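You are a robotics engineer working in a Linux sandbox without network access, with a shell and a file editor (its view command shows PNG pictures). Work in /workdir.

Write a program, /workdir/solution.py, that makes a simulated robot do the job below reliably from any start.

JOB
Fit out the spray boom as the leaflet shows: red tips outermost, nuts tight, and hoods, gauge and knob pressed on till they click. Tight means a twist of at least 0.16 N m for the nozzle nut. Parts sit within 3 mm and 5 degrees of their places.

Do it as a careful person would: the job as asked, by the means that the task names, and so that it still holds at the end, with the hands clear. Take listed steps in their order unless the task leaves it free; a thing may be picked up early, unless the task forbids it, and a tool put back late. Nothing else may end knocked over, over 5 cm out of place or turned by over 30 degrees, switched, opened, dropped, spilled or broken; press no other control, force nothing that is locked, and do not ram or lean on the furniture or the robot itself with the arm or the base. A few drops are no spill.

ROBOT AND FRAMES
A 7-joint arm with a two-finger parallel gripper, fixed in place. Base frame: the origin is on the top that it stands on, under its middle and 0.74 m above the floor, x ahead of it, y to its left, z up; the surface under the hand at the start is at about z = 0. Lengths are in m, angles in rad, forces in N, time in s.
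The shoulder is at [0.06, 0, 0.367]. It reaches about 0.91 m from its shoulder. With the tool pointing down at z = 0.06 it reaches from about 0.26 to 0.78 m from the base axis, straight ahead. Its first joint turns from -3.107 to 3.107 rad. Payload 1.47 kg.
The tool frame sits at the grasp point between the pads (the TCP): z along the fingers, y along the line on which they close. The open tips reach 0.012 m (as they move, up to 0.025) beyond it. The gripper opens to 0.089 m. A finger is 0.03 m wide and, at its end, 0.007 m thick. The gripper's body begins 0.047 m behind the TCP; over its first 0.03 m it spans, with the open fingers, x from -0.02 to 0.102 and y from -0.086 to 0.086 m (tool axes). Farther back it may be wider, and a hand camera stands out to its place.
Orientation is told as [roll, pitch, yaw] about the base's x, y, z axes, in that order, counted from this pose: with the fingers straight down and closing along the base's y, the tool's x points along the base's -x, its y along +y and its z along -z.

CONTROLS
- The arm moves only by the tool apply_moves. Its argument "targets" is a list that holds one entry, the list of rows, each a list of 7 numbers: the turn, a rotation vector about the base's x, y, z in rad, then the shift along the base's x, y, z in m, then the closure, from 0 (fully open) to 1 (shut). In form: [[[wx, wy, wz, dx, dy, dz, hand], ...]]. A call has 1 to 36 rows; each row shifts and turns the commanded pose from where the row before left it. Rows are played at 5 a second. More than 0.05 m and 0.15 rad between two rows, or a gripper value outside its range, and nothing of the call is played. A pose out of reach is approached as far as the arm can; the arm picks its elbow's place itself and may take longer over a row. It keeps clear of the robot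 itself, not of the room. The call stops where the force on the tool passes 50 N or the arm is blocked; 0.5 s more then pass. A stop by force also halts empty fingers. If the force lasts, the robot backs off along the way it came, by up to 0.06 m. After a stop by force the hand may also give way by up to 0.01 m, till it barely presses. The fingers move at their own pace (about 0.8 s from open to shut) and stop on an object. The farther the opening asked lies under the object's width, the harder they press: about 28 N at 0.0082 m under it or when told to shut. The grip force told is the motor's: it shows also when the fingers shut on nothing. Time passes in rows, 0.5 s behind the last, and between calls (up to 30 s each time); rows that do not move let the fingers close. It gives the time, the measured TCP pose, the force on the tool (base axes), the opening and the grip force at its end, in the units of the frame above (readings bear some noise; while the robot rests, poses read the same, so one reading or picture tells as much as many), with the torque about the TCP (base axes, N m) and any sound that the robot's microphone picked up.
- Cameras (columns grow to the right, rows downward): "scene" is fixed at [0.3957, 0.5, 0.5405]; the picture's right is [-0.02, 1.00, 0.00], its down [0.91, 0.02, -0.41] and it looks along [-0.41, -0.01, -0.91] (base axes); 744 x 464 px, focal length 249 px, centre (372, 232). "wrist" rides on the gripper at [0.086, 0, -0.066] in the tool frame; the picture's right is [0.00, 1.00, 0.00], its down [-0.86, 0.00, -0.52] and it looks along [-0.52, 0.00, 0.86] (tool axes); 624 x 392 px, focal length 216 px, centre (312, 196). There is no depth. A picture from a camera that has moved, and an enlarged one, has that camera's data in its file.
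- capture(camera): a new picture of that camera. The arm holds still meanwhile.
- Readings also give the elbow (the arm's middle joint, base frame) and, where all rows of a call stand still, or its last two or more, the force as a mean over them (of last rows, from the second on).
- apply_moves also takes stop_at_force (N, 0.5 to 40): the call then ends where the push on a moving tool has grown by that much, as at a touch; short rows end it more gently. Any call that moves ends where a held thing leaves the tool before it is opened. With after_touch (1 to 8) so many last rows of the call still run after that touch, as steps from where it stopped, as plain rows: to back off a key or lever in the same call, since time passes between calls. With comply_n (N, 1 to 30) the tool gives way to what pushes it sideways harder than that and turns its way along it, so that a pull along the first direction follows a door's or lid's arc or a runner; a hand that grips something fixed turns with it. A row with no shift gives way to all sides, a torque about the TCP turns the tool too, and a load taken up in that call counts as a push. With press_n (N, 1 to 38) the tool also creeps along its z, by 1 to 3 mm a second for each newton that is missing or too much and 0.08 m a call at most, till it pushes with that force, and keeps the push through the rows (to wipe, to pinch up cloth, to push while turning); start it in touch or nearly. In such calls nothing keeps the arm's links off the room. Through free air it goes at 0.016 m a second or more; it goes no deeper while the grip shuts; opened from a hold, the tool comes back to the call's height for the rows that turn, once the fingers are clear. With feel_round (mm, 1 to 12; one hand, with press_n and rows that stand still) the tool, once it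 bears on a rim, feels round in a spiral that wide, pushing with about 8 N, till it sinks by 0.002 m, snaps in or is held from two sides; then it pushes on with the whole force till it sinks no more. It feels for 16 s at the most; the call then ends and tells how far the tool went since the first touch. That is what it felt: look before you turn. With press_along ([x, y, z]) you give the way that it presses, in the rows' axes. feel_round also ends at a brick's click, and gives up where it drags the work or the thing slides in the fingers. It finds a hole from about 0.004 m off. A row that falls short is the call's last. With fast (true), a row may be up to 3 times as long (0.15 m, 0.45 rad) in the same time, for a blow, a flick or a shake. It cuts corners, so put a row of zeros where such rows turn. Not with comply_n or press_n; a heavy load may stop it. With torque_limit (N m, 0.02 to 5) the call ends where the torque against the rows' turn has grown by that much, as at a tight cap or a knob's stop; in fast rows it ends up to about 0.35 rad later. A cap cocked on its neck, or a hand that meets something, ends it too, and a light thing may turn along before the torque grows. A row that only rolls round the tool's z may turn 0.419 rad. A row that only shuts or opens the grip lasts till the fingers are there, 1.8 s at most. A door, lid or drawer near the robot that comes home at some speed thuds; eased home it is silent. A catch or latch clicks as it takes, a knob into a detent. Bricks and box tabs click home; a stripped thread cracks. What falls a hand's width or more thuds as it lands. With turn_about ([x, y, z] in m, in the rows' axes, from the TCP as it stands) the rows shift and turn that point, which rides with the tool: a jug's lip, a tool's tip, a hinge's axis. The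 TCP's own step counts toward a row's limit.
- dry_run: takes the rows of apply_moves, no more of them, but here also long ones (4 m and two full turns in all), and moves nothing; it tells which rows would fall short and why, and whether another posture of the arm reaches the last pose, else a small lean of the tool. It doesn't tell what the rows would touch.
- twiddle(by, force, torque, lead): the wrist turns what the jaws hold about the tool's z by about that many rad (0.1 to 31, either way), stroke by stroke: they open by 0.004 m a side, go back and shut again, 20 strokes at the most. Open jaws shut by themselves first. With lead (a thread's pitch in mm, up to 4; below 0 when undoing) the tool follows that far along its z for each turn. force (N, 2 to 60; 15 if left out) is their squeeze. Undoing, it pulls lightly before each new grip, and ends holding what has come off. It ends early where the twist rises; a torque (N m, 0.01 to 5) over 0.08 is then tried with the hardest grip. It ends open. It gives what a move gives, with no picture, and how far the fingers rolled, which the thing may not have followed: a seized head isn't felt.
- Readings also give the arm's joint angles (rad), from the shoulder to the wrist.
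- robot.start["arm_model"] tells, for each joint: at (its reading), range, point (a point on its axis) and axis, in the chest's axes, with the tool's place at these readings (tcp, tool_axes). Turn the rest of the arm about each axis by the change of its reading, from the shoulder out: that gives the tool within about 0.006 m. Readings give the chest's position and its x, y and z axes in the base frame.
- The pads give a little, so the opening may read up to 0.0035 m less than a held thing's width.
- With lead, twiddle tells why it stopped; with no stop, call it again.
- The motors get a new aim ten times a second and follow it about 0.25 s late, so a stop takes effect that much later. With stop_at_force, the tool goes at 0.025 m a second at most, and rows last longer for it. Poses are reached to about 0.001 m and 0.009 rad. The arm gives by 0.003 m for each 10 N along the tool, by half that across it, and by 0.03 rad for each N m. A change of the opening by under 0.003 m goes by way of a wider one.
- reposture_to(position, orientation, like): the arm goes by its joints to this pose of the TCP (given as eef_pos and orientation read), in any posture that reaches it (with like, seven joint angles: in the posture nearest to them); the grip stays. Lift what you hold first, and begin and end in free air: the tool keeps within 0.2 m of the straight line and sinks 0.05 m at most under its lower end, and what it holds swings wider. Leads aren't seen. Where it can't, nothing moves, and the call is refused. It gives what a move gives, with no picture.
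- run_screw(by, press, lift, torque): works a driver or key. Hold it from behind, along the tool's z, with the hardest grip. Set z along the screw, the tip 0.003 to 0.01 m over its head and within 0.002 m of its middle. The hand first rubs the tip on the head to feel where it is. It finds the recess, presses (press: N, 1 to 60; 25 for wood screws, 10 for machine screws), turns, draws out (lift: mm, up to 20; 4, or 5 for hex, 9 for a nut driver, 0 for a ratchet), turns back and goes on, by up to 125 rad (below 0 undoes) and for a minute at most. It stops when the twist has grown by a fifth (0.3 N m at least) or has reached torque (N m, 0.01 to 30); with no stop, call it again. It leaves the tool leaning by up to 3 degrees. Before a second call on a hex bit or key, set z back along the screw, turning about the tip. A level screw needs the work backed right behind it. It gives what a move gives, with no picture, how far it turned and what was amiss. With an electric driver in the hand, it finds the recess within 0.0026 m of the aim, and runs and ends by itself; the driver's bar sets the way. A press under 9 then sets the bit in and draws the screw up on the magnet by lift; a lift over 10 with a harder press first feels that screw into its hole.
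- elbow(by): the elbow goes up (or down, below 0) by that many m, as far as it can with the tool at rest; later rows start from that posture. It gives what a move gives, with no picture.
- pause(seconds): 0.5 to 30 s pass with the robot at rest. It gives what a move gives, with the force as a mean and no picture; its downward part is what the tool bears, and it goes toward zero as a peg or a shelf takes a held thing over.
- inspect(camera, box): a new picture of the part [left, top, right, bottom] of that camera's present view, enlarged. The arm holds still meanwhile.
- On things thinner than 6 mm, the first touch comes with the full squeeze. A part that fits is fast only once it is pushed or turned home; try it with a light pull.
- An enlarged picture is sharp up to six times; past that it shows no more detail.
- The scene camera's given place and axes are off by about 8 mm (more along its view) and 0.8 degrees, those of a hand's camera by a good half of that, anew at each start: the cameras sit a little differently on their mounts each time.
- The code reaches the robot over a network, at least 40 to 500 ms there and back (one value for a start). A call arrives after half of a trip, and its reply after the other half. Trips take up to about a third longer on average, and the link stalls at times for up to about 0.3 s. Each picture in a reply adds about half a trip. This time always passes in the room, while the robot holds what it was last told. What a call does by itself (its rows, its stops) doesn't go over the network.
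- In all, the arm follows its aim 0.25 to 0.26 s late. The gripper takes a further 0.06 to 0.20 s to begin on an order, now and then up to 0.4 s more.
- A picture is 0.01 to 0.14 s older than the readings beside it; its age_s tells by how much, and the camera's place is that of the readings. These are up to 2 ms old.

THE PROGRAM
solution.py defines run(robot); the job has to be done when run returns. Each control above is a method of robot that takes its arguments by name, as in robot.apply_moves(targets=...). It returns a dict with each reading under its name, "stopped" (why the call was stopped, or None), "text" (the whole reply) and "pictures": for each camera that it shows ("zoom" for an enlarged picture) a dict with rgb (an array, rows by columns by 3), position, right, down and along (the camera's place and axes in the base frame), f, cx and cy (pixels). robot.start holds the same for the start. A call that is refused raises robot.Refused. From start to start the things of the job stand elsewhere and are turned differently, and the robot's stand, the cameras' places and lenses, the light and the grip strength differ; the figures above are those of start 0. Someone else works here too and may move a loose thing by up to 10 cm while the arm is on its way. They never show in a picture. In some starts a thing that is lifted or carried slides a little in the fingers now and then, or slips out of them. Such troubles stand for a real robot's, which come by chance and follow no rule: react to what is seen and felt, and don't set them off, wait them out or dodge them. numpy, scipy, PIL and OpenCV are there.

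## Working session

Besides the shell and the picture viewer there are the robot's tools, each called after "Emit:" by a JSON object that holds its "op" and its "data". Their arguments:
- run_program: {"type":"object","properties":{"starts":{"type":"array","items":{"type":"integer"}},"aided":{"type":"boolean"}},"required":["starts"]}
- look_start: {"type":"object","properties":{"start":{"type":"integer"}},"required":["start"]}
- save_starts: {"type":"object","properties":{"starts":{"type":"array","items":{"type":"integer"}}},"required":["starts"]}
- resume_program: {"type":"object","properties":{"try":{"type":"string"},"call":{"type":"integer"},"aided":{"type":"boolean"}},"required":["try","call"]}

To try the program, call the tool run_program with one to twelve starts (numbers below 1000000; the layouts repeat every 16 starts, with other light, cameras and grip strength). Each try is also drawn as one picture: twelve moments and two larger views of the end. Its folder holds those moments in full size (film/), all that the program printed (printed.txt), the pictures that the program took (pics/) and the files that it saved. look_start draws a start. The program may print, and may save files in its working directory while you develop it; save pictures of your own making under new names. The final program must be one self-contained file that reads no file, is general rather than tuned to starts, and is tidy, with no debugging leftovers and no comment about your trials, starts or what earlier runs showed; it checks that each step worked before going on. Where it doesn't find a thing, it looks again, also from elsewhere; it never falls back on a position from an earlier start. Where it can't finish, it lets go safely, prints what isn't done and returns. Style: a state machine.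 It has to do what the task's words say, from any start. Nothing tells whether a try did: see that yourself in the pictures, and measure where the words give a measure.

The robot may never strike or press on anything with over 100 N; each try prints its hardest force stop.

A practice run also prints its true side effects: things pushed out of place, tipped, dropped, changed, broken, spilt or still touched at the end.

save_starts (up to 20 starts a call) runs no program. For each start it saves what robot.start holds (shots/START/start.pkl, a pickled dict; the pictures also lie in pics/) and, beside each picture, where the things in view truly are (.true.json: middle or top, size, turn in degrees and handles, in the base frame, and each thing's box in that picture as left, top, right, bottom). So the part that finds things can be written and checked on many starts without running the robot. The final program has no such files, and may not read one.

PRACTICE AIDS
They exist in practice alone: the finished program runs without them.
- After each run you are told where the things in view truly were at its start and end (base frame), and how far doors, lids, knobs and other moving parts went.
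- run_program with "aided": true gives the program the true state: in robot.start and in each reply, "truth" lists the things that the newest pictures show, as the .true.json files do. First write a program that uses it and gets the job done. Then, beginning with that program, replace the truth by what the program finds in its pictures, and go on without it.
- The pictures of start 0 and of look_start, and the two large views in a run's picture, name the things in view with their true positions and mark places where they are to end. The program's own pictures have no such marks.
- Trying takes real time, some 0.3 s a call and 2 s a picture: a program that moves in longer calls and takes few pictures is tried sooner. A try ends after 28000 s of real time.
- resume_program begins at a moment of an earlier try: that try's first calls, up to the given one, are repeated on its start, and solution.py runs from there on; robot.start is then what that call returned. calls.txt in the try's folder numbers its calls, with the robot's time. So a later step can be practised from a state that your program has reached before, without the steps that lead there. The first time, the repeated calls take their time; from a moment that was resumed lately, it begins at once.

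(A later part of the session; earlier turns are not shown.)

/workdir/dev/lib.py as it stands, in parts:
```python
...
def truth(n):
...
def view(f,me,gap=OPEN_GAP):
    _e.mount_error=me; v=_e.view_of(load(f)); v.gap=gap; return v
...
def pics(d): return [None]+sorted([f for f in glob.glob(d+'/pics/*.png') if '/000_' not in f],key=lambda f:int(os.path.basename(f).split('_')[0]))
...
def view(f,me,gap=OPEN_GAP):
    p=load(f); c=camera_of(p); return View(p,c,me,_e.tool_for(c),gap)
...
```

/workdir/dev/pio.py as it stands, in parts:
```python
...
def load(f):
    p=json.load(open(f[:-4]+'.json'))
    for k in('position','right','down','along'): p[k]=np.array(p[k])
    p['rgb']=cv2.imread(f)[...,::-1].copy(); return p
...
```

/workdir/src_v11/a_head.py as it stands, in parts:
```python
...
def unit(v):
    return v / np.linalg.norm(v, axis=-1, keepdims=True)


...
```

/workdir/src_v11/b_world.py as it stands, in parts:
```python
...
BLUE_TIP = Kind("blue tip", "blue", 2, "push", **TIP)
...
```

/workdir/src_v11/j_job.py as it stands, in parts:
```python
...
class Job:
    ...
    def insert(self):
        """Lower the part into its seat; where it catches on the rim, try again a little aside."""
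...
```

```bash
cd /workdir && cat src/a_head.py src/b_world.py src/c_arm.py
```

```text
"""Fit out the spray boom: strainers, tips, nuts, hoods, gauge and knob, in the leaflet's order.

The hand camera is calibrated on the holes of the parts rack, the bench is surveyed, and each part
then runs through a state machine: choose, examine, pick, carry, fit, check.
"""
from dataclasses import dataclass, field, replace
from functools import cache, partial
from heapq import heappop, heappush
from itertools import compress, islice, product

import cv2
import numpy as np
from scipy.optimize import least_squares
from scipy.spatial.transform import Rotation as Rot

MM = 0.001
UP = np.array([0.0, 0.0, 1.0])
TOOL_DOWN = np.diag([-1.0, 1.0, -1.0])


# ---------------------------------------------------------------- geometry

def unit(v):
    return v / np.linalg.norm(v, axis=-1, keepdims=True)


def wrap(angle):
    return (angle + np.pi) % (2 * np.pi) - np.pi


def level(bearing):
    return np.array([np.cos(bearing), np.sin(bearing), 0.0])


def turn(axis, angle):
    return Rot.from_rotvec(np.asarray(axis, float) * angle).as_matrix()


def angle_between(a, b):
    return np.arccos(np.clip(a @ b, -1, 1))


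def across(axis):
    """Two unit vectors square to the axis and to each other; the first is level."""
    first = np.cross(UP, axis)
    first = unit(first) if np.linalg.norm(first) > 1e-6 else np.array([1.0, 0.0, 0.0])
    return first, np.cross(axis, first)


def tool_axes(orientation):
    return Rot.from_euler("xyz", orientation).as_matrix() @ TOOL_DOWN


def orientation_of(axes):
    """Roll, pitch and yaw for a tool's axes."""
    R = axes @ TOOL_DOWN
    yaw = np.arctan2(R[1, 0], R[0, 0])
    R = turn(UP, -yaw) @ R
    return [float(np.arctan2(-R[1, 2], R[1, 1])), float(np.arctan2(-R[2, 0], R[0, 0])), float(yaw)]


@dataclass
class Pose:
    """A frame: its origin and its axes as columns."""
    p: np.ndarray
    R: np.ndarray

    @staticmethod
    def on_table(x, y, yaw):
        return Pose(np.array([x, y, 0.0]), turn(UP, yaw))

    @property
    def yaw(self):
        return np.arctan2(self.R[1, 0], self.R[0, 0])

    def out(self, points):
        return np.asarray(points) @ self.R.T + self.p

    def into(self, points):
        return (np.asarray(points) - self.p) @ self.R

    def shifted(self, by):
        return Pose(self.p + by, self.R)


def boxes(*rows):
    """Boxes from rows of x0, x1, y0, y1, z0, z1 in mm, as an array [box, low or high, axis]."""
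    return np.sort(np.array(rows, float).reshape(-1, 3, 2), axis=2).transpose(0, 2, 1) * MM


def box_corners(box):
    return np.array([[x, y, z] for x in box[:, 0] for y in box[:, 1] for z in box[:, 2]])


def box_distance(points, solid):
    """Signed distance of each point from the nearest of the boxes."""
    gap = np.maximum(solid[:, 0] - points[:, None], points[:, None] - solid[:, 1])
    return (np.linalg.norm(np.maximum(gap, 0), axis=2) + np.minimum(gap.max(2), 0)).min(1)


def boxes_hide(eye, points, solid, margin):
    """For each point, whether its line to the eye passes through one of the boxes."""
    slowness = 1 / (points - eye + 1e-12)
    hidden = np.zeros(len(points), bool)
    for low, high in solid:
        first, second = (low - margin - eye) * slowness, (high + margin - eye) * slowness
        hidden |= np.minimum(first, second).max(1).clip(min=0) < np.maximum(first, second).min(1).clip(max=1)
    return hidden


def box_skin(box, pitch):
    """Points on the faces of a box."""
    ticks = [np.linspace(a, b, int(np.ceil((b - a) / pitch)) + 1) for a, b in box.T]
    grid = np.stack(np.meshgrid(*ticks), -1).reshape(-1, 3)
    return grid[(np.isclose(grid, box[0]) | np.isclose(grid, box[1])).any(1)]


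# ---------------------------------------------------------------- the things of the job

class Shape:
    """A round thing, given in mm. Heights run along its axis from its foot.

    sections: cone sections, each as foot height, foot radius, top height, top radius
    rims: circles that show as edges, each as height, radius
    coats: cone sections with their tones: 1 for the thing's colour, -1 for dark, 0 for anything
    roughness: how far its true edges may lie from these
    """
    colour = "white"

    def __init__(self, sections, rims, coats=None, roughness=0.3):
        self.sections, self.rims, self.roughness = np.array(sections) * MM, np.array(rims) * MM, roughness * MM
        coats = dict.fromkeys(sections, 1) if coats is None else coats
        self.coats = [(np.reshape(section, (2, 2)) * MM, tone) for section, tone in coats.items()]
        self.rings = self.sections.reshape(-1, 2)
        self.height, self.radius = self.rings.max(0)
        self.span = np.hypot(self.height / 2, self.radius)

    def resting_height(self, tilt):
        """Height of its middle over a flat surface that it touches."""
        along, radius = self.rings.T
        return np.max(radius * abs(np.sin(tilt)) - (along - self.height / 2) * np.cos(tilt))


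class Kind(Shape):
    """A kind of part, fitted by "push", "screw" or "snap".

    bands: where it can be gripped, each as two heights and the diameter; only the first serves for fitting
    rim, home: its foot's height over the table when it catches on its seat's rim, and when it is fitted
    tilts: the tilts in degrees at which it lies on a flat surface
    touch: the push in N that it may need to find its way over the rim
    """

    def __init__(self, name, colour, count, fitting, bands, rim, home, tilts, touch=2.5, **shape):
        super().__init__(**shape)
        self.name, self.colour, self.count, self.fitting, self.tilts = name, colour, count, fitting, np.radians(tilts)
        self.bands, self.rim, self.home, self.touch = np.array(bands) * MM, rim * MM, home * MM, touch


TIP = dict(bands=[(7.7, 16.8, 12)], rim=72, home=66.7, tilts=[104, 42],
           sections=[(0, 3, 5.4, 3.2), (5.4, 8, 7.4, 8), (7.4, 6, 16.8, 6), (16.8, 6, 20, 4.15)],
           rims=[(0, 3), (5.4, 8), (7.4, 8), (20, 4.15), (20, 1.8)])
RED_TIP = Kind("red tip", "red", 2, "push", **TIP)
BLUE_TIP = Kind("blue tip", "blue", 2, "push", **TIP)
STRAINER = Kind("strainer", "white", 4, "push", bands=[(20.2, 25, 16), (1, 18, 11.2)], rim=67, home=47, tilts=[84],
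                sections=[(0, 4.9, 0.5, 5.6), (0.5, 5.6, 20.4, 5.6), (20.4, 8.25, 24.3, 8.25), (24.3, 8.25, 25, 7)],
                rims=[(0.5, 5.6), (3, 5.6), (20.4, 8.25), (24.3, 8.25), (24.05, 3.6)],
                coats={(0.3, 5.6, 3, 5.6): 1, (3, 5.6, 20.4, 5.6): 0, (20.4, 8.2, 24.5, 8.2): 1, (24, 3.6, 24, 3.6): -1})
NUT = Kind("nut", "yellow", 4, "screw", bands=[(2, 20, 28)], rim=67, home=57.5, tilts=[90], roughness=0.45,
           sections=[(0, 13.1, 0.5, 13.8), (0.5, 13.8, 19.8, 13.8), (19.8, 13.8, 21, 12)],
           rims=[(0, 10.4), (0.5, 13.8), (19.8, 13.8), (20.3, 6.25)])
HOOD = Kind("hood", "green", 4, "snap", bands=[(40, 49.7, 56), (0, 12, 38)], rim=51, home=43,
            tilts=[77], roughness=0.45,
            sections=[(0, 18.8, 12, 19), (12, 19, 40, 27.9), (40, 27.9, 49.7, 27.9)],
            rims=[(0, 15.8), (0, 18.8), (49.7, 27.9), (49.7, 25.6)])
GAUGE = Kind("gauge", "white", 1, "snap", bands=[(20, 35, 41.6)], rim=56.5, home=46,
             tilts=[49, 90], touch=4, roughness=0.45,
             sections=[(0, 4.6, 10, 4.6), (10, 7.5, 18.9, 7.5), (18.9, 20.6, 36, 21)],
             rims=[(0, 4.6), (18.9, 20.6), (35.7, 21), (36.1, 18.7), (36.1, 1.3)],
             coats={(0, 4.6, 10, 4.6): -1, (10, 7.5, 18.9, 7.5): -1, (18.9, 20.6, 34, 21): -1, (34, 21, 36, 21): 0})
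KNOB = Kind("knob", "red", 1, "snap", bands=[(12, 20, 36.5), (0, 12, 17)], rim=64.5, home=55,
            tilts=[47, 90], touch=7, roughness=0.7,
            sections=[(0, 8.5, 12, 8.5), (12, 18.2, 20, 18.2)],
            rims=[(0, 4.6), (0, 8.5), (12, 18.2), (20, 18.2), (20.6, 3.9)])
KINDS = (STRAINER, RED_TIP, BLUE_TIP, NUT, HOOD, GAUGE, KNOB)

# The posts that take the parts; their feet are at the same height.
POST_FOOT = 0.041
SPIGOT = Shape([(0, 15.55, 10, 15.55), (10, 9.9, 24, 9.9), (24, 9.9, 26, 9)], [(26, 9), (26, 6.8), (8, 15.6)], {})
SOCKET = Shape([(0, 9.4, 15.4, 9.4)], [(15.2, 9.4), (14.9, 4.9)], {})
SPINDLE = Shape([(0, 9, 13.7, 9), (13.7, 4, 23, 3.8)], [(22.5, 3.85), (13.7, 4), (13.7, 9)], {})

# The boom's frame: origin on the table under the tee, x along the branch, y along the pipe.
NOZZLES = (-210, -70, 70, 210)
SEATS = {**{f"nozzle {n + 1}": (SPIGOT, 0, y) for n, y in enumerate(NOZZLES)},
         "tee": (SOCKET, 0, 0), "tap": (SPINDLE, 80, 0)}
RACK_HOLES = np.array([[-115, 52 * n, 12.7] for n in range(-4, 5)]) * MM
RACK_BORES = np.array([7.8] * 4 + [10.3] + [12.3] * 4) * MM
PLANK_TOP = 0.012
PLANKS = boxes((-133, -97, -235, 235, 0, 12), (-36, 36, -260, 260, 0, 12), (36, 160, -30, 30, 0, 12),
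               *[(36, 80, 225 * s, 260 * s, 0, 12) for s in (-1, 1)])
STOPS = boxes((-31, -17, -14, 14, 12, 30), (145, 160, -20, 20, 12, 34),
              *[(-28, 70, 240 * s, 255 * s, 12, 45) for s in (-1, 1)],
              *[(17 * r, 31 * r, 192 * s, 228 * s, 12, 30) for r in (-1, 1) for s in (-1, 1)])
PIPE = boxes((-10, 10, -240, 240, 12, 37), *[(-18, 18, y - 18, y + 18, 12, 41) for y in NOZZLES])
BRASS = boxes((-15, 15, -15, 15, 12, 44), (15, 145, -8, 8, 12, 36), (62, 98, -14, 14, 12, 42))
WOOD, METAL = np.concatenate([PLANKS, STOPS]), np.concatenate([PIPE, BRASS])
TABLE = boxes((-435, 440, -690, 690, -100, 100))
BACK_WALL = boxes((450, 600, -900, 900, 0, 1200))
LEAFLET_ZONE = boxes((160, 400, -400, 400, 0, 140), (230, 400, -400, 400, 0, 270))

# The leaflet's frame: origin at the middle of its lower edge, x backward, y along that edge.
LEAFLET_LEAN = np.radians(25)
LEAFLET_SHEET = boxes((0, 60, -214, 214, 0, 294))
LEAFLET_PROP = boxes((60, 190, -214, 214, 0, 130), (120, 190, -214, 214, 0, 250))

# The robot's own stand, in the base frame: plate, pedestal, mast and the arm's foot.
STAND = boxes((-150, 137, -128, 217, 69, 101),
              *[(-x, x, -y, y, 0, 70) for x, y in ((107, 40), (98, 72), (72, 98), (40, 107))],
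              (-145, -70, 130, 205, 100, 1200), (-5, 125, -65, 65, 100, 115), (8, 112, -52, 52, 100, 300))


@dataclass(eq=False)
class Part:
    kind: Shape
    middle: np.ndarray
    axis: np.ndarray = field(default_factory=UP.copy)
    seat: str = None        # where it has been fitted
    measured: bool = False  # whether its pose comes from close pictures
    score: float = 0.0      # how well it fits these
    failures: int = 0

    def become(self, other, measured=True):
        self.kind, self.middle, self.axis, self.measured = other.kind, other.middle, other.axis, measured

    def out_of(self, frame):
        return Part(self.kind, frame.out(self.middle), frame.R @ self.axis)

    @property
    def tilt(self):
        return angle_between(self.axis, UP)

    @property
    def top(self):
        return self.at(self.kind.height)[2]

    def shifted(self, by):
        return Part(self.kind, self.middle + by, self.axis)

    def at(self, height):
        return self.middle + (height - self.kind.height / 2) * self.axis

    def distance(self, points):
        return round_distance(points, self.at(0), self.axis, self.kind.sections)

    def skin(self):
        return ring_points(self.at(0), self.axis, self.kind.rings).reshape(-1, 3)


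def ring_points(foot, axis, rings, count=16):
    """Points on circles round an axis, as [circle, point, xyz]."""
    angles = np.linspace(0, 2 * np.pi, count, endpoint=False)[:, None]
    first, second = across(axis)
    circle = np.cos(angles) * first + np.sin(angles) * second
    return foot + rings[:, :1, None] * axis + rings[:, 1:, None] * circle


def round_distance(points, foot, axis, sections):
    """Signed distance of each point from a stack of cone sections."""
    height = ((points - foot) @ axis)[:, None]
    out = np.linalg.norm(points - foot - height * axis, axis=1, keepdims=True)
    z0, r0, z1, r1 = sections.T
    radial = out - (r0 + (r1 - r0) * np.clip((height - z0) / (z1 - z0), 0, 1))
    axial = np.maximum(z0 - height, height - z1)
    return (np.hypot(np.maximum(radial, 0), np.maximum(axial, 0)) + np.minimum(np.maximum(radial, axial), 0)).min(1)


class Bench:
    """What is known to stand on the table."""

    def __init__(self):
        self.boom = None
        self.leaflet = None
        self.parts = []

    def place_boom(self, frame):
        self.boom = frame
        self.parts = self.loose() + [Part(post, frame.out([x * MM, y * MM, POST_FOOT + post.height / 2]), seat=name)
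                                     for name, (post, x, y) in SEATS.items()]

    def stack(self, seat):
        """A seat's post and the parts on it, in the order of their fitting."""
        return [p for p in self.parts if p.seat == seat]

    def seat(self, name, height=0.0):
        return np.array([*self.stack(name)[0].middle[:2], height])

    def shift_seat(self, name, by):
        for part in self.stack(name):
            part.middle = part.middle + by * [1, 1, 0]

    def loose(self, kind=None):
        return [p for p in self.parts if p.seat is None and kind in (None, p.kind)]

    def drop_doubles(self, part):
        """Strike out the loose parts that were thought to be where this one is."""
        for other in self.loose():
            if other is not part and np.linalg.norm(other.middle - part.middle) < 0.8 * part.kind.radius:
                self.parts.remove(other)

    def sheet(self):
        return Pose(self.leaflet.p, self.leaflet.R @ turn([0, 1, 0], LEAFLET_LEAN))

    def blocks(self, wood=True):
        """The angular things, as pairs of a frame and boxes in it."""
        blocks = [(Pose(np.zeros(3), np.eye(3)), STAND)]
        if self.boom:
            blocks.append((self.boom, np.concatenate([METAL, BACK_WALL] + [WOOD] * wood)))
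            blocks += ([(self.sheet(), LEAFLET_SHEET), (self.leaflet, LEAFLET_PROP)] if self.leaflet
                       else [(self.boom, LEAFLET_ZONE)])
        return blocks

    def distance(self, points, without=(), horizon=0.06):
        """Distance of each point from the nearest thing on the table, up to the horizon."""
        nearest = np.full(len(points), horizon)
        for frame, solid in self.blocks():
            inside = frame.into(points)
            near = solid[((solid[:, 0] < inside.max(0) + horizon) & (solid[:, 1] > inside.min(0) - horizon)).all(1)]
            if len(near):
                nearest = np.minimum(nearest, box_distance(inside, near))
        low, high = points.min(0), points.max(0)
        for part in self.parts:
            if part not in without and np.maximum(low - part.middle, part.middle - high).max() < horizon + part.kind.span:
                nearest = np.minimum(nearest, part.distance(points))
        return nearest

    def hides(self, eye, points, without=(), margin=0.0, wood=True):
        """For each point, whether something stands between it and the eye."""
        hidden = np.zeros(len(points), bool)
        for frame, solid in self.blocks(wood):
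            hidden |= boxes_hide(frame.into(eye), frame.into(points), solid, margin)
        rays, lengths = unit(points - eye), np.linalg.norm(points - eye, axis=1)
        for part in self.parts:
            abreast = rays @ (part.middle - eye)
            near = ~hidden & (np.sum((part.middle - eye) ** 2) - abreast ** 2 < (part.kind.span + margin) ** 2)
            if near.any() and part not in without:
                reach = np.minimum(abreast[near] + np.linspace(-1, 1, 13)[:, None] * part.kind.span, lengths[near])
                sight = eye + rays[near] * reach[..., None]
                hidden[near] = part.distance(sight.reshape(-1, 3)).reshape(reach.shape).min(0) < margin
        return hidden

    def on_table(self, points):
        return box_distance(self.boom.into(points), TABLE) < 0

    def highest_floor(self, part):
        """The greatest height at which a loose part may be borne where it is."""
        heights = np.arange(0.0, 0.051, 0.006)
        column = self.boom.into(part.middle * [1, 1, 0] + np.outer(heights - 5 * MM, UP))
        widened = np.concatenate([WOOD, METAL]) + np.outer([-1, 1], [1, 1, 0]) * (part.kind.span + 0.01)
        return heights[box_distance(column, widened) < 0].max(initial=0)


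# ---------------------------------------------------------------- hand and arm

OPEN_GAP = 0.0888
ROW_DIGITS = 4      # the robot rounds each row to so many decimals
FLIPPED = 2.3       # the fifth joint's angle when the wrist is flipped over
PAD_HALF_WIDTH = 0.015
HAND_BODY = boxes((-22, 22, -52, 52, -78, -47), (-28, 28, -52, 52, -90, -78), (-38, 38, -55, 52, -180, -90),
                  (-58, -30, -20, 20, -118, -77), (72, 109, -19, 19, -93, -56), (38, 80, -8, 8, -125, -85))


class Unable(Exception):
    """A step cannot be done the way it was tried."""


def finger_reach(gap):
    """How far the finger ends stand beyond the TCP; they swing on 55 mm links."""
    return np.sqrt(0.055 ** 2 - (gap / 2 - 0.009) ** 2) - 0.030


def finger_boxes(gap):
    """Both fingers in the tool frame: two ends, two middles, then the knuckles."""
    y, z = gap / 2 / MM, finger_reach(gap) / MM
    outline = [(15.5, 0, 7, 0, 15), (16, 0, 13, 15, 37), (19, 2, 23, 37, 72), (13, 23, 37, 50, 72), (7, 20, 47, 60, 90)]
    return boxes(*[(-x, x, side * (y + y0), side * (y + y1), z - z0, z - z1)
                   for x, y0, y1, z0, z1 in outline for side in (-1, 1)])


class Kinematics:
    """Forward and inverse kinematics from the model that the robot reports."""

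    def __init__(self, start):
        model = start["arm_model"]
        chest = np.array(start["chest position"])
        self.at = np.array(model["at"])
        self.low, self.high = np.array(model["range"]).T
        self.points = np.array(model["point"]) + chest
        self.axes = unit(np.array(model["axis"]))
        self.tcp = np.array(model["tcp"]) + chest
        self.tool = tool_axes(start["orientation"])

    def forward(self, q):
        """Tool positions, tool axes, joint points and joint axes for rows of joint angles."""
        turned, shift = np.tile(np.eye(3), (len(q), 1, 1)), np.zeros((len(q), 3))
        points, axes = [], []
        for j in range(7):
            points.append(turned @ self.points[j] + shift)
            axes.append(turned @ self.axes[j])
            turned = turned @ Rot.from_rotvec(np.outer(q[:, j] - self.at[j], self.axes[j])).as_matrix()
            shift = points[-1] - turned @ self.points[j]
        return turned @ self.tcp + shift, turned @ self.tool, np.stack(points, 1), np.stack(axes, 1)

    def solve(self, poses, seeds):
        """Joint angles for tool poses, near the seeds, and which of the poses they reach."""
        p, R = np.array([pose.p for pose in poses]), np.array([pose.R for pose in poses])
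        q = seeds + np.zeros((len(poses), 7))
        flipped = abs(q[:, 4:5]) > 2
        for step in range(24):
            tcp, tool, points, axes = self.forward(q)
            miss = np.hstack([p - tcp, 0.3 * Rot.from_matrix(R @ tool.transpose(0, 2, 1)).as_rotvec()])
            Jt = np.concatenate([np.cross(axes, tcp[:, None] - points), 0.3 * axes], 2)
            J = Jt.transpose(0, 2, 1)
            easing = np.where(flipped, (np.sign(q) * FLIPPED - q) * [0, 0, 0, 0, 1.5, 0, 0], -q * [0, 0, 0.5, 0, 0.1, 0, 0])
            easing[:, 6] = 3 * (np.clip(wrap(q[:, 6]), -2.75, 2.75) - wrap(q[:, 6]))
            easing *= step < 16
            rest = miss[..., None] - J @ easing[..., None]
            change = easing + (Jt @ np.linalg.solve(J @ Jt + 1e-4 * np.eye(6), rest))[..., 0]
            q += change / np.maximum(1, abs(change).max(1, keepdims=True) / 0.4)
        return q, np.linalg.norm(miss, axis=1) < 0.001

    def within_limits(self, q):
        margin = np.array([0.4, 0.1, 0.1, 0.06, 0.1, 0.1, 0.15])
        stretched, elbow_at_mast = q[:, 3] < 0.62, (q[:, 0] < -0.9) & (q[:, 1] < -0.57)
        cramped = q[:, 3] + 0.13 * np.minimum(q[:, 4], 1.5) > 3.155     # the wrist sticks out toward the shoulder
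        return ((q > self.low + margin) & (q < self.high - margin)).all(1) & ~(stretched | elbow_at_mast | cramped)

    def postures(self, poses):
        """Pairs of a pose and elbow-up joint angles for it. Near the base the wrist may also be flipped over."""
        seeded = []
        for pose in poses:
            wrist = pose.p - 0.247 * pose.R[:, 2] - self.points[0]
            bearing, out = np.arctan2(wrist[1], wrist[0]), np.hypot(*wrist[:2])
            yaw = np.arctan2(pose.R[1, 0] + pose.R[0, 1], pose.R[0, 0] - pose.R[1, 1])
            shoulder, elbow = (np.interp(out, [0.15, 0.35, 0.75], angles) for angles in ([0, 0.1, 1.2], [2.9, 2.6, 1]))
            seeded.append((pose, [bearing, shoulder, 0, elbow, 0, np.pi - shoulder - elbow, bearing - yaw]))
            for side in (-1, 1) if out < 0.28 else ():
                seeded.append((pose, [bearing - 1.4 * side, 0.5, 1.7 * side, 2.7, FLIPPED * side, -0.6,
                                      bearing - yaw + FLIPPED * side]))
        if not seeded:
            return []
        poses, seeds = zip(*seeded)
        q, reached = self.solve(poses, np.array(seeds))
        q[:, 6] = wrap(q[:, 6])
        return list(compress(zip(poses, q), reached & self.within_limits(q)))

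    def onward(self, poses, joints):
        """Joint angles for poses that are come to from the given joint angles, and which of them can be used."""
        q, reached = self.solve(poses, joints)
        return q, reached & self.within_limits(q)

    def links(self, q):
        """Points along the middle of the hand, of wrist and forearm, and of shoulder and upper arm."""
        tcp, tool, points, axes = (value[0] for value in self.forward(q[None]))
        hand = Pose(tcp, tool).out([(0, 0, -0.02), (0, 0, -0.08), (0, 0, -0.14), (0.065, 0, -0.08)])
        forearm = np.vstack([tcp - np.outer([0.2, 0.25], tool[:, 2]),
                             points[4] - np.outer([0, 0.06, 0.12, 0.2, 0.3], axes[4])])
        upper_arm = np.vstack([points[1] - np.outer([0.06], UP), np.linspace(points[1], points[3], 6)])
        return hand, forearm, upper_arm


class Arm:
    """The robot's controls, with the commanded pose, the grip and the sounds kept track of."""

    def __init__(self, robot):
        self.robot = robot
        self.holding = None     # width of the thing in the fingers
        self.sounds = ""
        self.note(robot.start)
        self.aim = self.pose
        self.asked_gap = self.gap

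    def note(self, reply):
        self.reply = reply
        self.pose = Pose(np.array(reply["eef_pos"], float), tool_axes(reply["orientation"]))
        self.joints = np.array(reply["joint angles"], float)
        self.gap, self.time = reply["finger_gap"], reply["t"]
        self.sounds += str(reply.get("heard", ""))

    def check_hold(self):
        if self.holding and self.gap < max(self.holding - 0.0045, self.asked_gap + 0.001):
            self.holding = None
            self.aim = self.pose
            raise Unable("the part has slipped out of the fingers")

    def play(self, rows, **options):
        closure = float(np.clip(1 - self.asked_gap / OPEN_GAP, 0, 1))
        self.note(self.robot.apply_moves(targets=[[[*map(float, row), closure] for row in rows]], **options))

    def line(self, goal, step=0.015, touch=None):
        """Move straight to a pose. With touch (N), stop at such a push and tell whether there was one."""
        start, shift = self.aim, (goal.p - self.aim.p).round(ROW_DIGITS)
        spin = Rot.from_matrix(goal.R @ start.R.T).as_rotvec().round(ROW_DIGITS)
        count = int(np.clip(np.ceil(max(np.linalg.norm(shift) / step, np.linalg.norm(spin) / 0.1)), 1, 34))
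        rows = list(np.diff(np.linspace(0, np.r_[spin, shift], count + 1).round(ROW_DIGITS), axis=0))
        if touch:
            self.play(rows, stop_at_force=touch)
        else:
            self.play(rows + [np.zeros(6)] * int(np.linalg.norm(shift) > 0.004))
        stopped = bool(self.reply["stopped"])
        share = (self.pose.p - start.p) @ shift / (shift @ shift + 1e-12) if stopped else 1
        self.aim = Pose(start.p + share * shift, Rot.from_rotvec(share * spin).as_matrix() @ start.R)
        self.check_hold()
        if stopped and "left the tool" in self.reply["stopped"] and not self.holding:
            self.aim = self.pose
            return self.line(goal, step, touch)
        if (stopped and not touch) or np.linalg.norm(self.pose.p - self.aim.p) > 0.012:
            self.aim = self.pose
            raise Unable(f"the arm did not get there ({self.reply['stopped']})")
        return stopped

    def settle(self, goal, within, tries=6):
        """Ask for a pose again till it is met closely: each order is followed with a small error of its own."""
        for _ in range(tries):
            miss = goal.p - self.pose.p
            if np.linalg.norm(miss) < within:
                return
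            self.line(goal.shifted(0.5 * (miss + self.aim.p - goal.p)))
        if np.linalg.norm(goal.p - self.pose.p) > 3 * within:
            raise Unable("something holds the hand off")

    def is_hemmed_in(self):
        """Whether what is held meets something on both sides."""
        middle = self.aim
        touches = [self.line(middle.shifted(side * middle.R[:, 1]), step=0.001, touch=2) for side in (0.005, -0.005)]
        self.line(middle)
        return all(touches)

    def wait_until(self, time):
        while time - self.time > 0.5:
            self.note(self.robot.pause(seconds=min(30, time - self.time)))

    def grip(self, gap):
        self.asked_gap = float(np.clip(gap, 0, OPEN_GAP))
        self.play([np.zeros(6)] * 2)

    def let_go(self, gap):
        self.holding = None
        self.grip(gap)

    def swing(self, goal, joints):
        """Go to a pose by the joints; tells whether the robot took the order."""
        try:
            self.note(self.robot.reposture_to(position=goal.p.tolist(), orientation=orientation_of(goal.R),
                                              like=joints.tolist()))
        except self.robot.Refused as DEBUG_why:
            DEBUG("refused", self.joints, joints, DEBUG_why)
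            return False
        DEBUG_SWING(joints, self.joints)
        arrived = not self.reply["stopped"] and np.linalg.norm(self.pose.p - goal.p) < 0.008
        self.aim = goal if arrived else self.pose
        self.check_hold()
        if not arrived:
            raise Unable(f"the arm was stopped on its way ({self.reply['stopped']})")
        return True

    def can_follow(self, *goals):
        """Whether straight moves through these poses are in reach from here."""
        rows, last = [], self.aim
        for goal in goals:
            rows.append([*Rot.from_matrix(goal.R @ last.R.T).as_rotvec().tolist(), *(goal.p - last.p).tolist(),
                         float(1 - self.asked_gap / OPEN_GAP)])
            last = goal
        return "would fall short" not in self.robot.dry_run(targets=[rows])["text"]

    def screw(self, angle, torque, pitch):
        """Turn what is between the fingers; tells whether the torque was reached."""
        self.holding = None
        self.note(self.robot.twiddle(by=angle, torque=torque, lead=pitch))
        self.aim, self.asked_gap = self.pose, self.gap
        DEBUG("screw", self.reply["fingers rolled"], self.pose.p)
        return "torque asked" in (self.reply["stopped"] or "")
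```

```bash
cd /workdir && cat src/g_move.py src/h_scout.py; sed -n 420,445p src/j_job.py
```

```text
# ---------------------------------------------------------------- planning the arm's way

LINK_RADIUS = 0.05
AWKWARDNESS = np.array([0, 0, 0.6, 0, 0.4, 0, 0.1])     # for each joint, of one rad out of its middle
EASY_POSTURE = (-0.4, 0, 2.1, 0, 1, 0)                  # from the second joint on
FOLDED = 3.0                                            # the elbow's angle beyond which the arm is cramped
BODY_SKIN = np.vstack([box_skin(box, 0.035) for box in HAND_BODY])


def hand_points(gap, load=None):
    return np.vstack([BODY_SKIN, *map(box_corners, finger_boxes(gap)), *([load.skin()[::2]] if load else [])])


class Pilot:
    """Takes the hand from place to place, clear of what stands on the bench."""

    def __init__(self, arm, eye, bench, kinematics):
        self.arm, self.eye, self.bench, self.kinematics = arm, eye, bench, kinematics

    def room(self, points, without=()):
        """The least distance of these points from the table and the things on it."""
        return min(self.bench.distance(points, without).min(), points[:, 2].min())

    def arm_room(self, joints, without=()):
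        """The least distance of the arm from the bench, and of the hand from the upper arm."""
        hand, forearm, upper_arm = self.kinematics.links(joints)
        from_itself = np.linalg.norm(np.vstack([hand, forearm[:2]])[:, None] - upper_arm, axis=2).min() - 0.07
        from_bench = self.bench.distance(np.vstack([forearm, upper_arm[3:]]), without, 0.1).min()
        return min(from_bench, forearm[:, 2].min(), from_itself) - LINK_RADIUS

    def way_is_clear(self, start, end, hand):
        """Whether the arm and these points of the hand keep their room between two sets of joint angles."""
        postures = np.linspace(start, end, 3 + int(abs(end - start) @ [14, 14, 8, 10, 5, 5, 2]))
        tcps, tools, _, _ = self.kinematics.forward(postures)

        def room(n):
            return min(self.room(Pose(tcps[n], tools[n]).out(hand)), self.arm_room(postures[n]))

        first, last = room(0), room(-1)
        needed = min(0.022, 0.7 * first, 0.7 * last, first - MM)
        return last > needed and all(room(n) > needed for n in range(1, len(postures) - 1))

    def swing(self, goal, joints, start):
        """Go to a pose by the joints, in pieces so straight that the robot has no cause to choose a way of its own.

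        A piece that is refused is halved, and in the end gone straight.
        """
        halfway, turns = self.stop_at((start + joints) / 2), abs(joints - start)
        bulge = halfway[0].p - (self.stop_at(start)[0].p + goal.p) / 2
        if turns[:6].max() < 1.2 and np.linalg.norm(bulge * [1, 1, 3]) < 0.09 and self.arm.swing(goal, joints):
            return
        if turns.max() < 0.3:
            self.arm.line(goal, step=0.03)
        else:
            self.swing(*halfway, start)
            self.swing(goal, joints, halfway[1])

    def stop_at(self, joints):
        (tcp,), (tool,), _, _ = self.kinematics.forward(joints[None])
        return Pose(tcp, tool), joints

    def hub(self, pose):
        """A high and easy pose with its joints, on the same side of the shoulder as the given one."""
        x, y, _ = pose.p - self.kinematics.points[0]
        return self.stop_at(np.r_[np.clip(np.arctan2(y, x), -2.3, 2.3), EASY_POSTURE])

    def above(self, pose, joints):
        """Higher poses with their joints: where a flipped wrist can turn back, straight above, and in easy reach."""
        foot = self.kinematics.points[0] * [1, 1, 0]
        offset = pose.p * [1, 1, 0] - foot
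        upright = Rot.align_vectors([-UP], [pose.R[:, 2]])[0].as_matrix() @ pose.R
        poses = [pose.shifted(shift) for shift in (0.04 * UP, 0.1 * UP, 0.02 * unit(offset) - 0.06 * pose.R[:, 2])]
        for height, nearest, farthest in ((0.18, 0.22, 0.7), (0.25, 0.3, 0.6), (0.32, 0.36, 0.42), (0.45, 0.45, 0.52)):
            place = foot + np.clip(np.linalg.norm(offset), nearest, farthest) * unit(offset) + max(height, pose.p[2]) * UP
            poses.append(Pose(place, pose.R if height < 0.3 else upright))
        postures, usable = self.kinematics.onward(poses, joints)
        raised = [self.stop_at(q * [1, 0, 1, 1, 1, 1, 1]) for q in (joints, *postures[usable][-2:]) if abs(q[4]) > 2]
        return [*raised, *compress(zip(poses, postures), usable), self.hub(pose)]

    def route(self, start, end, hand):
        """The shortest clear chain of poses with their joints from one to another, by way of higher ones."""
        if self.way_is_clear(start[1], end[1], hand):
            return [end]
        stops = [start, end, *self.above(*start), *self.above(*end)]
        postures = np.array([joints for _, joints in stops])
        apart = abs(postures[:, None] - postures).max(2) + 0.3
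        frontier, reached = [(apart[0, n] + apart[n, 1], apart[0, n], [0, n]) for n in range(2, len(stops))], {0}
        frontier.sort()
        while frontier:
            _, length, chain = heappop(frontier)
            before, last = chain[-2:]
            if last not in reached and self.way_is_clear(postures[before], postures[last], hand):
                if last == 1:
                    return [stops[n] for n in chain[1:]]
                reached.add(last)
                for n in range(len(stops)):
                    heappush(frontier, (length + apart[last, n] + apart[n, 1] * (n != 1), length + apart[last, n], [*chain, n]))
        return []

    def can_leave(self, pose, joints, gap):
        """Whether there is a clear way from a pose up into free air."""
        return any(self.route((pose, joints), high, hand_points(gap)) for high in self.above(pose, joints)[-2:])

    def route_to(self, goal, joints, load=None):
        return self.route((self.arm.pose, self.arm.joints), (goal, joints), hand_points(self.arm.gap, load))

    def travel(self, route):
        if not route:
            raise Unable("no clear way for the arm")
        for stop in route:
            self.swing(*stop, self.arm.joints)
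        self.arm.line(route[-1][0])

    def point_camera(self, place, target, roll=None):
        """Bring the camera to a place, looking at the target; roll is the last joint's preferred angle."""
        along = unit(target - place)
        axes = np.stack([*across(along), along], 1)
        poses = [self.eye.tool_for(Pose(place, axes @ turn(UP, spin) @ turn([1, 0, 0], nod)))
                 for spin in np.radians(np.arange(0, 360, 20)) for nod in (0, -0.3)]

        def cost(option):
            joints = option[1]
            awkward = abs(joints) @ AWKWARDNESS + 10 * max(0, joints[3] - FOLDED)
            if roll is None:
                return awkward + 0.4 * abs(joints - self.arm.joints).max() + 0.4 * abs(joints[6])
            return awkward + 3 * abs(joints[6] - roll)

        hand = hand_points(self.arm.gap)
        usable = ((pose, joints) for pose, joints in sorted(self.kinematics.postures(poses), key=cost)
                  if min(self.room(pose.out(hand)), self.arm_room(joints)) > 0.025)
        for pose, joints in islice(usable, 2):
            if route := self.route_to(pose, joints):
                self.travel(route)
                return True
        return False

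    def watch(self, part, distance, slants, unlike=()):
        """Bring the camera to where it sees a part well, from another side than the given places."""
        skin = part.skin()[::3] + 2 * MM * UP
        camera = self.arm.pose.out(self.eye.mount.p)
        options = []
        for rank, slant in enumerate(slants):
            for bearing in np.radians(np.arange(0, 360, 30 if slant else 360)):
                way = np.cos(slant) * UP + np.sin(slant) * level(bearing)
                place = part.middle + distance * way
                hidden = self.bench.hides(place, skin, [part]).mean()
                if hidden < 0.9 and all(angle_between(way, unit(other - part.middle)) > 0.5 for other in unlike):
                    options.append((rank + 8 * hidden + np.linalg.norm(place - camera), place))
        return any(self.point_camera(place, part.middle) for _, place in sorted(options, key=lambda option: option[0]))


# ---------------------------------------------------------------- looking round

CLOSE_LOOK = 0.21   # the camera's distance from a part that is measured
GOOD_FIT = 0.66
FAIR_FIT = 0.48
FAINT_FIT = 0.38    # enough for a part that the fingers half cover
RESTING = freedom(3, 0.01, 1e-4)    # on a level surface
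SEATED = freedom(0.5, 2, 0.01)
ANYHOW = freedom(3, 2, 0.15)
ALL_TILTS = np.radians(np.arange(0, 181, 20))


class Scout:
    """Moves the camera about and keeps the knowledge of the bench up to date."""

    def __init__(self, eye, pilot, bench):
        self.eye, self.pilot, self.bench = eye, pilot, bench
        self.views = []
        self.table = None

    def look_from(self, place, target, roll=None):
        """A list with the picture from a place given in the boom's frame; empty if it is out of reach."""
        boom = self.bench.boom
        return [self.eye.look()] if self.pilot.point_camera(boom.out(place), boom.out(target), roll) else []

    def overviews(self, scene):
        yield View(scene, camera_of(scene))
        for bearing in (0, 0.9, -0.9, 1.8, -1.8):
            if self.pilot.point_camera(0.42 * level(bearing) + 0.46 * UP, 0.36 * level(bearing)):
                yield self.eye.look()

    def find_boom(self, scene):
        """Guess the cradle's place from an overview, and confirm it from straight above."""
        for overview in self.overviews(scene):
            guess, _ = find_cradle(overview, (0.1, 0), 0.6, np.radians(np.arange(0, 360, 5)), 0.008)
            self.bench.place_boom(guess)
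            for view in self.look_from([-0.02, 0.04, 0.4], [-0.02, 0.04, 0]):
                frame, clearness = find_cradle(view, guess.p, 0.07, guess.yaw + np.radians(np.arange(-6, 7)), 0.003)
                DEBUG("cradle", frame.p, frame.yaw, clearness)
                if clearness > 0.6:
                    self.bench.place_boom(frame)
                    self.views = [view]
                    return True
            self.bench.boom, self.bench.parts = None, []
        return False

    def calibrate(self):
        """Fit the camera's mount to all views so far; gives the number of views that agree."""
        self.eye.mount_error, frame, agreeing = calibrate(self.views, self.bench.boom, self.eye.mount_error)
        self.bench.place_boom(frame)
        return agreeing

    def plainly_shown(self, view, points, without=()):
        """Which points a picture shows steeply from above, with nothing in front of them."""
        return (view.shows(points, 20) & (unit(view.camera.p - points)[:, 2] > 0.75) & ~view.behind_hand(points, 8 * MM)
                & ~self.bench.hides(view.camera.p, points, without))

    def take_stock(self, view):
        """Bring the list of loose parts up to date with a picture."""
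        unmatched = self.bench.loose()
        for seen in find_parts(view, self.bench, self.table):
            sight = unit(seen.middle - view.camera.p)
            misses = {known: np.linalg.norm(np.cross(known.middle - seen.middle, sight))
                      for known in self.bench.loose() if known.kind.colour == seen.kind.colour}
            known = min(misses, key=misses.get, default=None)
            if known is None or misses[known] > max(known.kind.span, seen.kind.span) + 5 * MM:
                self.bench.parts.append(seen)
                continue
            unmatched = [part for part in unmatched if part is not known]
            plain = self.plainly_shown(view, seen.skin() + 2 * MM * UP, [known]).mean() > 0.9
            if (plain or seen.kind.span > known.kind.span) and (not known.measured or misses[known] > 0.6 * known.kind.span):
                known.become(seen, measured=False)
        for part in unmatched:
            if self.plainly_shown(view, part.skin() + 2 * MM * UP, [part]).all() and not part.measured:
                self.bench.parts.remove(part)

    def search(self, near, enough, height=0.33, seen_already=()):
        """Look over the table, outward from a place, till enough(distance of the nearest unseen spot) holds."""
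        bench = self.bench
        cells = bench.boom.out(table_grid((0, 0), 0.68, 0.02, 0.02).reshape(-1, 3))
        cells = cells[bench.on_table(cells) & (bench.distance(cells, bench.loose()) > 0.006)
                      & (np.linalg.norm(cells, axis=1) < 0.9) & (unit(cells)[:, 0] > -0.9)]
        for view in seen_already:
            self.take_stock(view)
            cells = cells[~self.plainly_shown(view, cells, bench.loose())]
        while len(cells) and not enough(np.linalg.norm(cells - near, axis=1).min()):
            first = cells[np.linalg.norm(cells - near, axis=1).argmin()]
            around = cells[np.linalg.norm(cells - first, axis=1) < 0.45 * height]
            target = around[np.linalg.norm(around - around.mean(0), axis=1).argmin()]
            if self.pilot.watch(Part(RED_TIP, target), height, (0, 0.35, 0.6)):
                view = self.eye.look()
                self.take_stock(view)
                self.views.append(view)
                cells = cells[~self.plainly_shown(view, cells, bench.loose())]
            cells = cells[np.linalg.norm(cells - target, axis=1) > 0.05]
            DEBUG("search", bench.boom.into(target), len(cells), [len(bench.loose(k)) for k in KINDS])

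    def track(self, part):
        """Watch a part's place for a while. If one like it moves along there, that is the part; gives its velocity."""
        def alike(view):
            return [seen for seen in find_parts(view, self.bench, self.table) if seen.kind is part.kind]

        arm = self.pilot.arm
        if self.pilot.watch(part, CLOSE_LOOK, (0, 0.3, 0.55)) and (before := alike(self.eye.look())):
            began = arm.time
            arm.wait_until(began + 3)
            for seen in alike(self.eye.look()):
                shift = min((seen.middle - other.middle for other in before), key=np.linalg.norm)
                DEBUG("track", seen.kind.name, seen.middle, shift * 1000, arm.time - began)
                if 0.002 < np.linalg.norm(shift) < 0.03:
                    part.become(seen, measured=False)
                    self.bench.drop_doubles(part)
                    return shift / (arm.time - began)
        return None

    def edges_of(self, part):
        return Edges(self.eye.look_at(part.middle, part.kind.span + 0.015), self.bench, part)

    def from_two_sides(self, part, first=()):
        """Close pictures of a part from above and from aside; the first may be there already."""
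        edges = list(first)
        for slants in ((0, 0.3, 0.55), (0.6, 0.8, 0.4))[len(edges):]:
            if self.pilot.watch(part, CLOSE_LOOK, slants, [e.view.camera.p for e in edges]):
                edges.append(self.edges_of(part))
        if not edges:
            raise Unable("no place to look from")
        return edges

    def best_fit(self, edges, *search):
        """The best fitting guess and its score, which is lowered where the part's colour is missing."""
        fit, score = measure(edges, *search)
        coloured = [colour_mask(e.view, fit.kind.colour, self.table)[paint(e.view, fit, fit.kind.coats) > 0] for e in edges]
        score *= min(1, 4 * max((pixels.mean() for pixels in coloured if len(pixels)), default=1))
        DEBUG("fit", getattr(fit.kind, "name", "post"), len(edges), fit.middle, score, DEBUG_TRUTH(fit))
        DEBUG_KEEP("fit", fit, edges, score)
        return fit, score

    def likeliest(self, edges, searches):
        """Go through searches till one fits well. A later one has more ways to fit by chance, so it has to fit better."""
        found = []
        for search in searches:
            found.append(self.best_fit(edges, *search))
            if found[-1][1] > GOOD_FIT:
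                break
        return found[np.argmax([score - 0.035 * rank for rank, (_, score) in enumerate(found)])]

    def loose_searches(self, part):
        """A loose part stands, lies or leans; or else it is the other kind of that colour."""
        floor = self.bench.highest_floor(part)
        for kind in sorted((kind for kind in KINDS if kind.colour == part.kind.colour), key=lambda kind: kind is not part.kind):
            for tilts in ([0, np.pi], kind.tilts):
                yield resting_guesses(kind, part.middle, tilts), RESTING, 0.014, (0, PLANK_TOP) if floor else (0,)
            yield resting_guesses(kind, part.middle, ALL_TILTS), ANYHOW, 0.014, np.arange(0, floor + 0.003, 0.002), 8

    def seat_searches(self, part):
        """A part on its seat is in line with it, or perched."""
        kind, place = part.kind, self.bench.seat(part.seat)
        lifts = np.arange(kind.home, 0.083, 0.0015)
        yield resting_guesses(kind, place, [0]), freedom(1, 3, 0.01), 0.002, lifts
        yield resting_guesses(kind, place, ALL_TILTS[:4]), ANYHOW, 0.008, lifts, 8

    def study(self, part):
        """Measure how a loose part stands or lies; tells whether it is there."""
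        if not self.pilot.watch(part, CLOSE_LOOK, (0, 0.3, 0.55, 0.8)):
            return False
        self.take_stock(self.eye.look())
        if part not in self.bench.parts:
            return False
        fit, score = self.likeliest(self.from_two_sides(part, [self.edges_of(part)]), self.loose_searches(part))
        if score > FAIR_FIT:
            part.become(fit, measured=fit.kind is part.kind)
            part.score = score
            self.bench.drop_doubles(part)
            if part.kind is NUT and abs(part.axis[2]) < 0.5:
                self.tell_ends_apart(part)
        return score > FAIR_FIT

    def tell_ends_apart(self, part):
        """From the side a lying nut looks alike both ways round, so look into one of its ends."""
        for along in (1.2, -1.2, 0.7, -0.7):
            place = part.middle + CLOSE_LOOK * unit(UP + along * part.axis)
            if not self.bench.hides(place, part.middle[None], [part]).any() and self.pilot.point_camera(place, part.middle):
                fit, _ = self.best_fit([self.edges_of(part)], [part, replace(part, axis=-part.axis)], RESTING, 0.002)
                part.axis = part.axis * np.sign(fit.axis @ part.axis)
                return

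    def study_on_seat(self, part):
        """Measure how a part sits or is perched on its seat; tells whether it is there."""
        fit, score = self.likeliest(self.from_two_sides(part), self.seat_searches(part))
        if score > FAIR_FIT:
            part.become(fit)
        return score > FAIR_FIT

    def confirm(self, part, leeway, lifts=(0,), least=FAIR_FIT):
        """Measure a part anew from where the camera is; tells whether it is as thought."""
        fit, score = self.best_fit([self.edges_of(part)], [part], leeway, 0.002, lifts)
        if score > least:
            part.become(fit)
        return score > least

    def measure_seats(self, seats):
        """Correct the places of those seats that are in doubt, by the uppermost thing on each."""
        for seat in seats:
            post, top = self.bench.stack(seat)[0], self.bench.stack(seat)[-1]
            if not post.measured:
                fit, score = self.best_fit(self.from_two_sides(top), [top], RESTING, 0.002)
                DEBUG("seat", seat, (fit.middle - top.middle) * 1000)
                post.measured = score > FAIR_FIT
                self.bench.shift_seat(seat, post.measured * (fit.middle - top.middle))

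    def inspect(self):
        """A last look at every seat."""
        for seat in SEATS:
            top = self.bench.stack(seat)[-1]
            if self.pilot.watch(top, CLOSE_LOOK, (0.5, 0.3)) and not self.scout.confirm(top, SEATED):
                self.done.discard((top.kind, seat))
        self.inspections += 1
        return self.finish if len(self.done) == len(STEPS) or self.inspections > 2 else self.choose

    def finish(self):
        """Put down what may still be held, and take the hand away."""
        arm = self.arm
        if arm.holding:
            arm.line(arm.aim.shifted(-arm.aim.p[2] * UP), step=0.004, touch=LIGHT_TOUCH)
            arm.let_go(arm.holding + 0.01)
        arm.line(arm.aim.shifted(max(0, 0.22 - arm.aim.p[2]) * UP))
        return None


def run(robot):
    robot = DEBUG_ROBOT(robot)
    Job(robot).run()
```

```bash
cd /workdir && cat dev/lib.py | head -70; ls runs/056_start3072/pics | sed -n '100,110p'; cat runs/056_start3072/pics/$(ls runs/056_start3072/pics | grep json | sed -n 60p)
```

```text
import sys,glob,json,pickle,os,time
sys.path.insert(0,'/workdir/dev')
from pio import load,save
_src=sorted(glob.glob('/workdir/src/*.py'))
for _f in [_src[0],'/workdir/dev/dbg.py']+_src[1:]:
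    exec(compile(open(_f).read(),_f,'exec'),globals())
def start(n): return pickle.load(open(f'/workdir/shots/{n}/start.pkl','rb'))
def yaw_of(f): return np.arctan2(f.R[1,0],f.R[0,0])
NAMES={'gauze strainer':STRAINER,'red spray tip':RED_TIP,'blue spray tip':BLUE_TIP,'nozzle nut':NUT,'drift hood':HOOD,'pressure gauge':GAUGE}
def truth(n):
    out=[]
    for d in os.listdir('/workdir/shots'):
        if int(d)%16!=n%16: continue
        for f in glob.glob(f'/workdir/shots/{d}/pics/*.true.json'):
            for t in json.load(open(f))['things']:
                k=NAMES.get(t['name'],KNOB if 'knob' in t['name'] else None)
                if k and not any(p.kind is k and np.linalg.norm(p.middle-t['centre'])<.004 for p in out):
                    p=Part(k,np.array(t['centre'])); p.t=t; out.append(p)
    return out
class Fake:
    Refused=KeyError
    def __init__(s,n): s.start=start(n)
_e=Eye(Fake(0),Arm(Fake(0)))
def view(f,me,gap=OPEN_GAP):
    _e.mount_error=me; v=_e.view_of(load(f)); v.gap=gap; return v
def survey(d):
    c=np.load(d+'/cal.npy'); return [view(f,c[:6]) for f in sorted(glob.glob(d+'/pics/*wrist.png'))],Pose.on_table(*c[6:]),c[:6]
SURVEYS={int(x[:-8].split('start')[1]):x[:-8] for x in sorted(glob.glob('/workdir/runs/01[01]_*/cal.npy'))}
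def draw(v,parts,size=300,text='',zoom=1.35):
    p=parts[0]; c=v.pixels(p.middle); h=zoom*p.kind.span*v.f/v.camera.into(p.middle)[2]; k=size/2/h
    im=cv2.warpAffine(v.rgb,np.array([[k,0,size/2-k*c[0]],[0,k,size/2-k*c[1]]]),(size,size),flags=cv2.INTER_CUBIC)
    im=(255*(im/255.)**.75).astype('u1')
    for p,col in zip(parts,[(255,0,255),(0,255,255)]):
        for u in (v.pixels(outline(p,v.camera.p)[0])-c)*k+size/2: cv2.circle(im,tuple((u*16).round().astype(int).tolist()),10,col,-1,cv2.LINE_AA,4)
    cv2.putText(im,text,(2,13),0,.45,(0,0,0),3); cv2.putText(im,text,(2,13),0,.45,(255,255,0)); return im
def sheet(tiles,cols=6,f='v/a.png'):
    tiles=tiles+[tiles[0]*0]*(-len(tiles)%cols); save(f,np.vstack([np.hstack(tiles[i:i+cols]) for i in range(0,len(tiles),cols)]))
def unplain(x):
    if isinstance(x,list): return [unplain(y) for y in x]
    if isinstance(x,dict):
        if 'kind' in x: return Part(globals()[x['kind']],x['middle'],x['axis'],x['seat'])
        if 'R' in x: return Pose(x['p'],x['R'])
        if 'boom' in x:
            b=Bench(); b.boom,b.leaflet,b.parts=unplain(x['boom']),unplain(x['leaflet']),unplain(x['parts']); return b
    return x
def keep(d):
    out=[]
    with open(d+'/keep.pkl','rb') as f:
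        while True:
            try: out.append(unplain(list(pickle.load(f))))
            except EOFError: return out
def pics(d): return [None]+sorted([f for f in glob.glob(d+'/pics/*.png') if '/000_' not in f],key=lambda f:int(os.path.basename(f).split('_')[0]))
def kname(k): return [n for n,v in globals().items() if v is k][0]

def view(f,me,gap=OPEN_GAP):
    p=load(f); c=camera_of(p); return View(p,c,me,_e.tool_for(c),gap)
class Run:
    def __init__(s,d):
        s.d=d; s.K=keep(d); s.P=pics(d); s.pic={k[2]:k for k in s.K if k[1]=='pic'}
        m=[k for k in s.K if k[1]=='map'][0]; s.B,s.me,s.table=m[2:5]
    def view(s,n):
        k=s.pic[n]; v=View(load(s.P[n]),k[3],s.me,k[4],k[5]); t=k[6] or []
        v.truth=t.get('things',[]) if isinstance(t,dict) else t; v.n=n; v.call=k[0]; return v
    def of(s,tag): return [k for k in s.K if k[1]==tag]
    def bench(s,call): return [k for k in s.K if k[1] in('map','state') and k[0]<=call][-1][2]
def job(n,B):
    n=[m for m in (n,n%16) if os.path.exists(f'/workdir/shots/{m}')][0]
    j=Job(Fake(n)); j.bench.__dict__.update(B.__dict__)
    for p in j.bench.parts: p.measured=True
    return j
1086_wrist.png
1093_wrist.json
1093_wrist.png
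1099_wrist.json
1099_wrist.png
1104_wrist.json
1104_wrist.png
1107_wrist.json
1107_wrist.png
110_wrist.json
110_wrist.png
{"position": [0.6967, -0.1392, 0.2173], "right": [-0.3174, -0.9409, -0.1186], "down": [-0.9459, 0.323, -0.0308], "along": [0.0674, 0.1024, -0.9925], "f": 215.5, "cx": 312.0, "cy": 196.0, "age_s": 0.032}
```

```bash
cd /workdir && export OMP_NUM_THREADS=1 OPENBLAS_NUM_THREADS=1; cat dev/t67.py; cat dev/mont.py; python - <<'E'
import sys; sys.path.insert(0,'dev')
from lib import *
d='runs/056_start3072'
calls={int(l.split()[0]):l.split() for l in open(d+'/calls.txt')}
o=[]
for f in pics(d)[1:]:
    n=int(os.path.basename(f).split('_')[0]); j=json.load(open(f[:-3]+'json'))
    p=np.array(j['position']); a=np.array(j['along'])
    if 'zoom' in f:
        v=view(f,np.zeros(6)); a=unit(np.array(j['right'])*(v.rgb.shape[1]/2-j['cx'])/j['f']+np.array(j['down'])*(v.rgb.shape[0]/2-j['cy'])/j['f']+a)
    t=p-a*(p[2]-.01)/a[2]
    if n>200: o.append(f"{n}{'z' if 'zoom' in f else ''}@{float(calls[n][1]):.0f}:{t[0]:.2f},{t[1]:.2f}")
print(' '.join(o))
print([(p.kind.name,p.middle) for p in truth(3072) if p.kind is BLUE_TIP])
E
```

```text
from lib import *
import lib
lib.DEBUG=lambda *a:None
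d='runs/052_start3065'
P=pics(d)[1:]
calls=[l.split() for l in open(d+'/calls.txt') if 'capture' in l or 'inspect' in l]
n=[i for i,f in enumerate(P) if 'zoom' in f][0]
V=[view(f,np.zeros(6)) for f in P[:n]]
frame,c=find_cradle(V[0],(0.395,0.071),0.07,np.radians(-45+np.arange(-6,7)),0.003)
me,frame,ag=calibrate(V[:5],frame,np.zeros(6)); me,frame,ag=calibrate(V,frame,me)
B=Bench(); B.place_boom(frame); T=table_colour(V[:5],B); B.leaflet=find_leaflet(V[5:7],B)
tiles=[]
for f,c in zip(P,calls):
    if int(c[0])<311: continue
    v=view(f,me); m=colour_mask(v,'red',T).astype('u1')
    N,L,S,C=cv2.connectedComponentsWithStats(m)
    pts=[v.at_height(C[i],0.009)[:2].round(3).tolist() for i in range(1,N) if S[i,4]>(200 if 'zoom' in f else 25)]
    print(c[0],c[1],c[3],[p for p in pts if 0.4<p[0]<0.9 and 0.1<p[1]<0.8][:3])
    if 'zoom' in f: tiles.append(cv2.putText(cv2.resize(v.rgb,(312,196)),c[0],(2,15),0,.5,(255,255,0)))
sheet(tiles,4)
import sys
from PIL import Image
out=sys.argv[1]; cols=int(sys.argv[2]); rot=int(sys.argv[3]); sc=float(sys.argv[4]); fs=sys.argv[5:]
ims=[Image.open(f).convert('RGB').rotate(rot) for f in fs]
ims=[i.resize((int(i.width*sc),int(i.height*sc)),Image.LANCZOS) for i in ims]
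w=max(i.width for i in ims);h=max(i.height for i in ims)
W=Image.new('RGB',(w*cols,h*((len(ims)+cols-1)//cols)))
for k,i in enumerate(ims): W.paste(i,((k%cols)*w,(k//cols)*h))
W.save(out)Traceback (most recent call last):
  File "<stdin>", line 12, in <module>
KeyError: 1138
```

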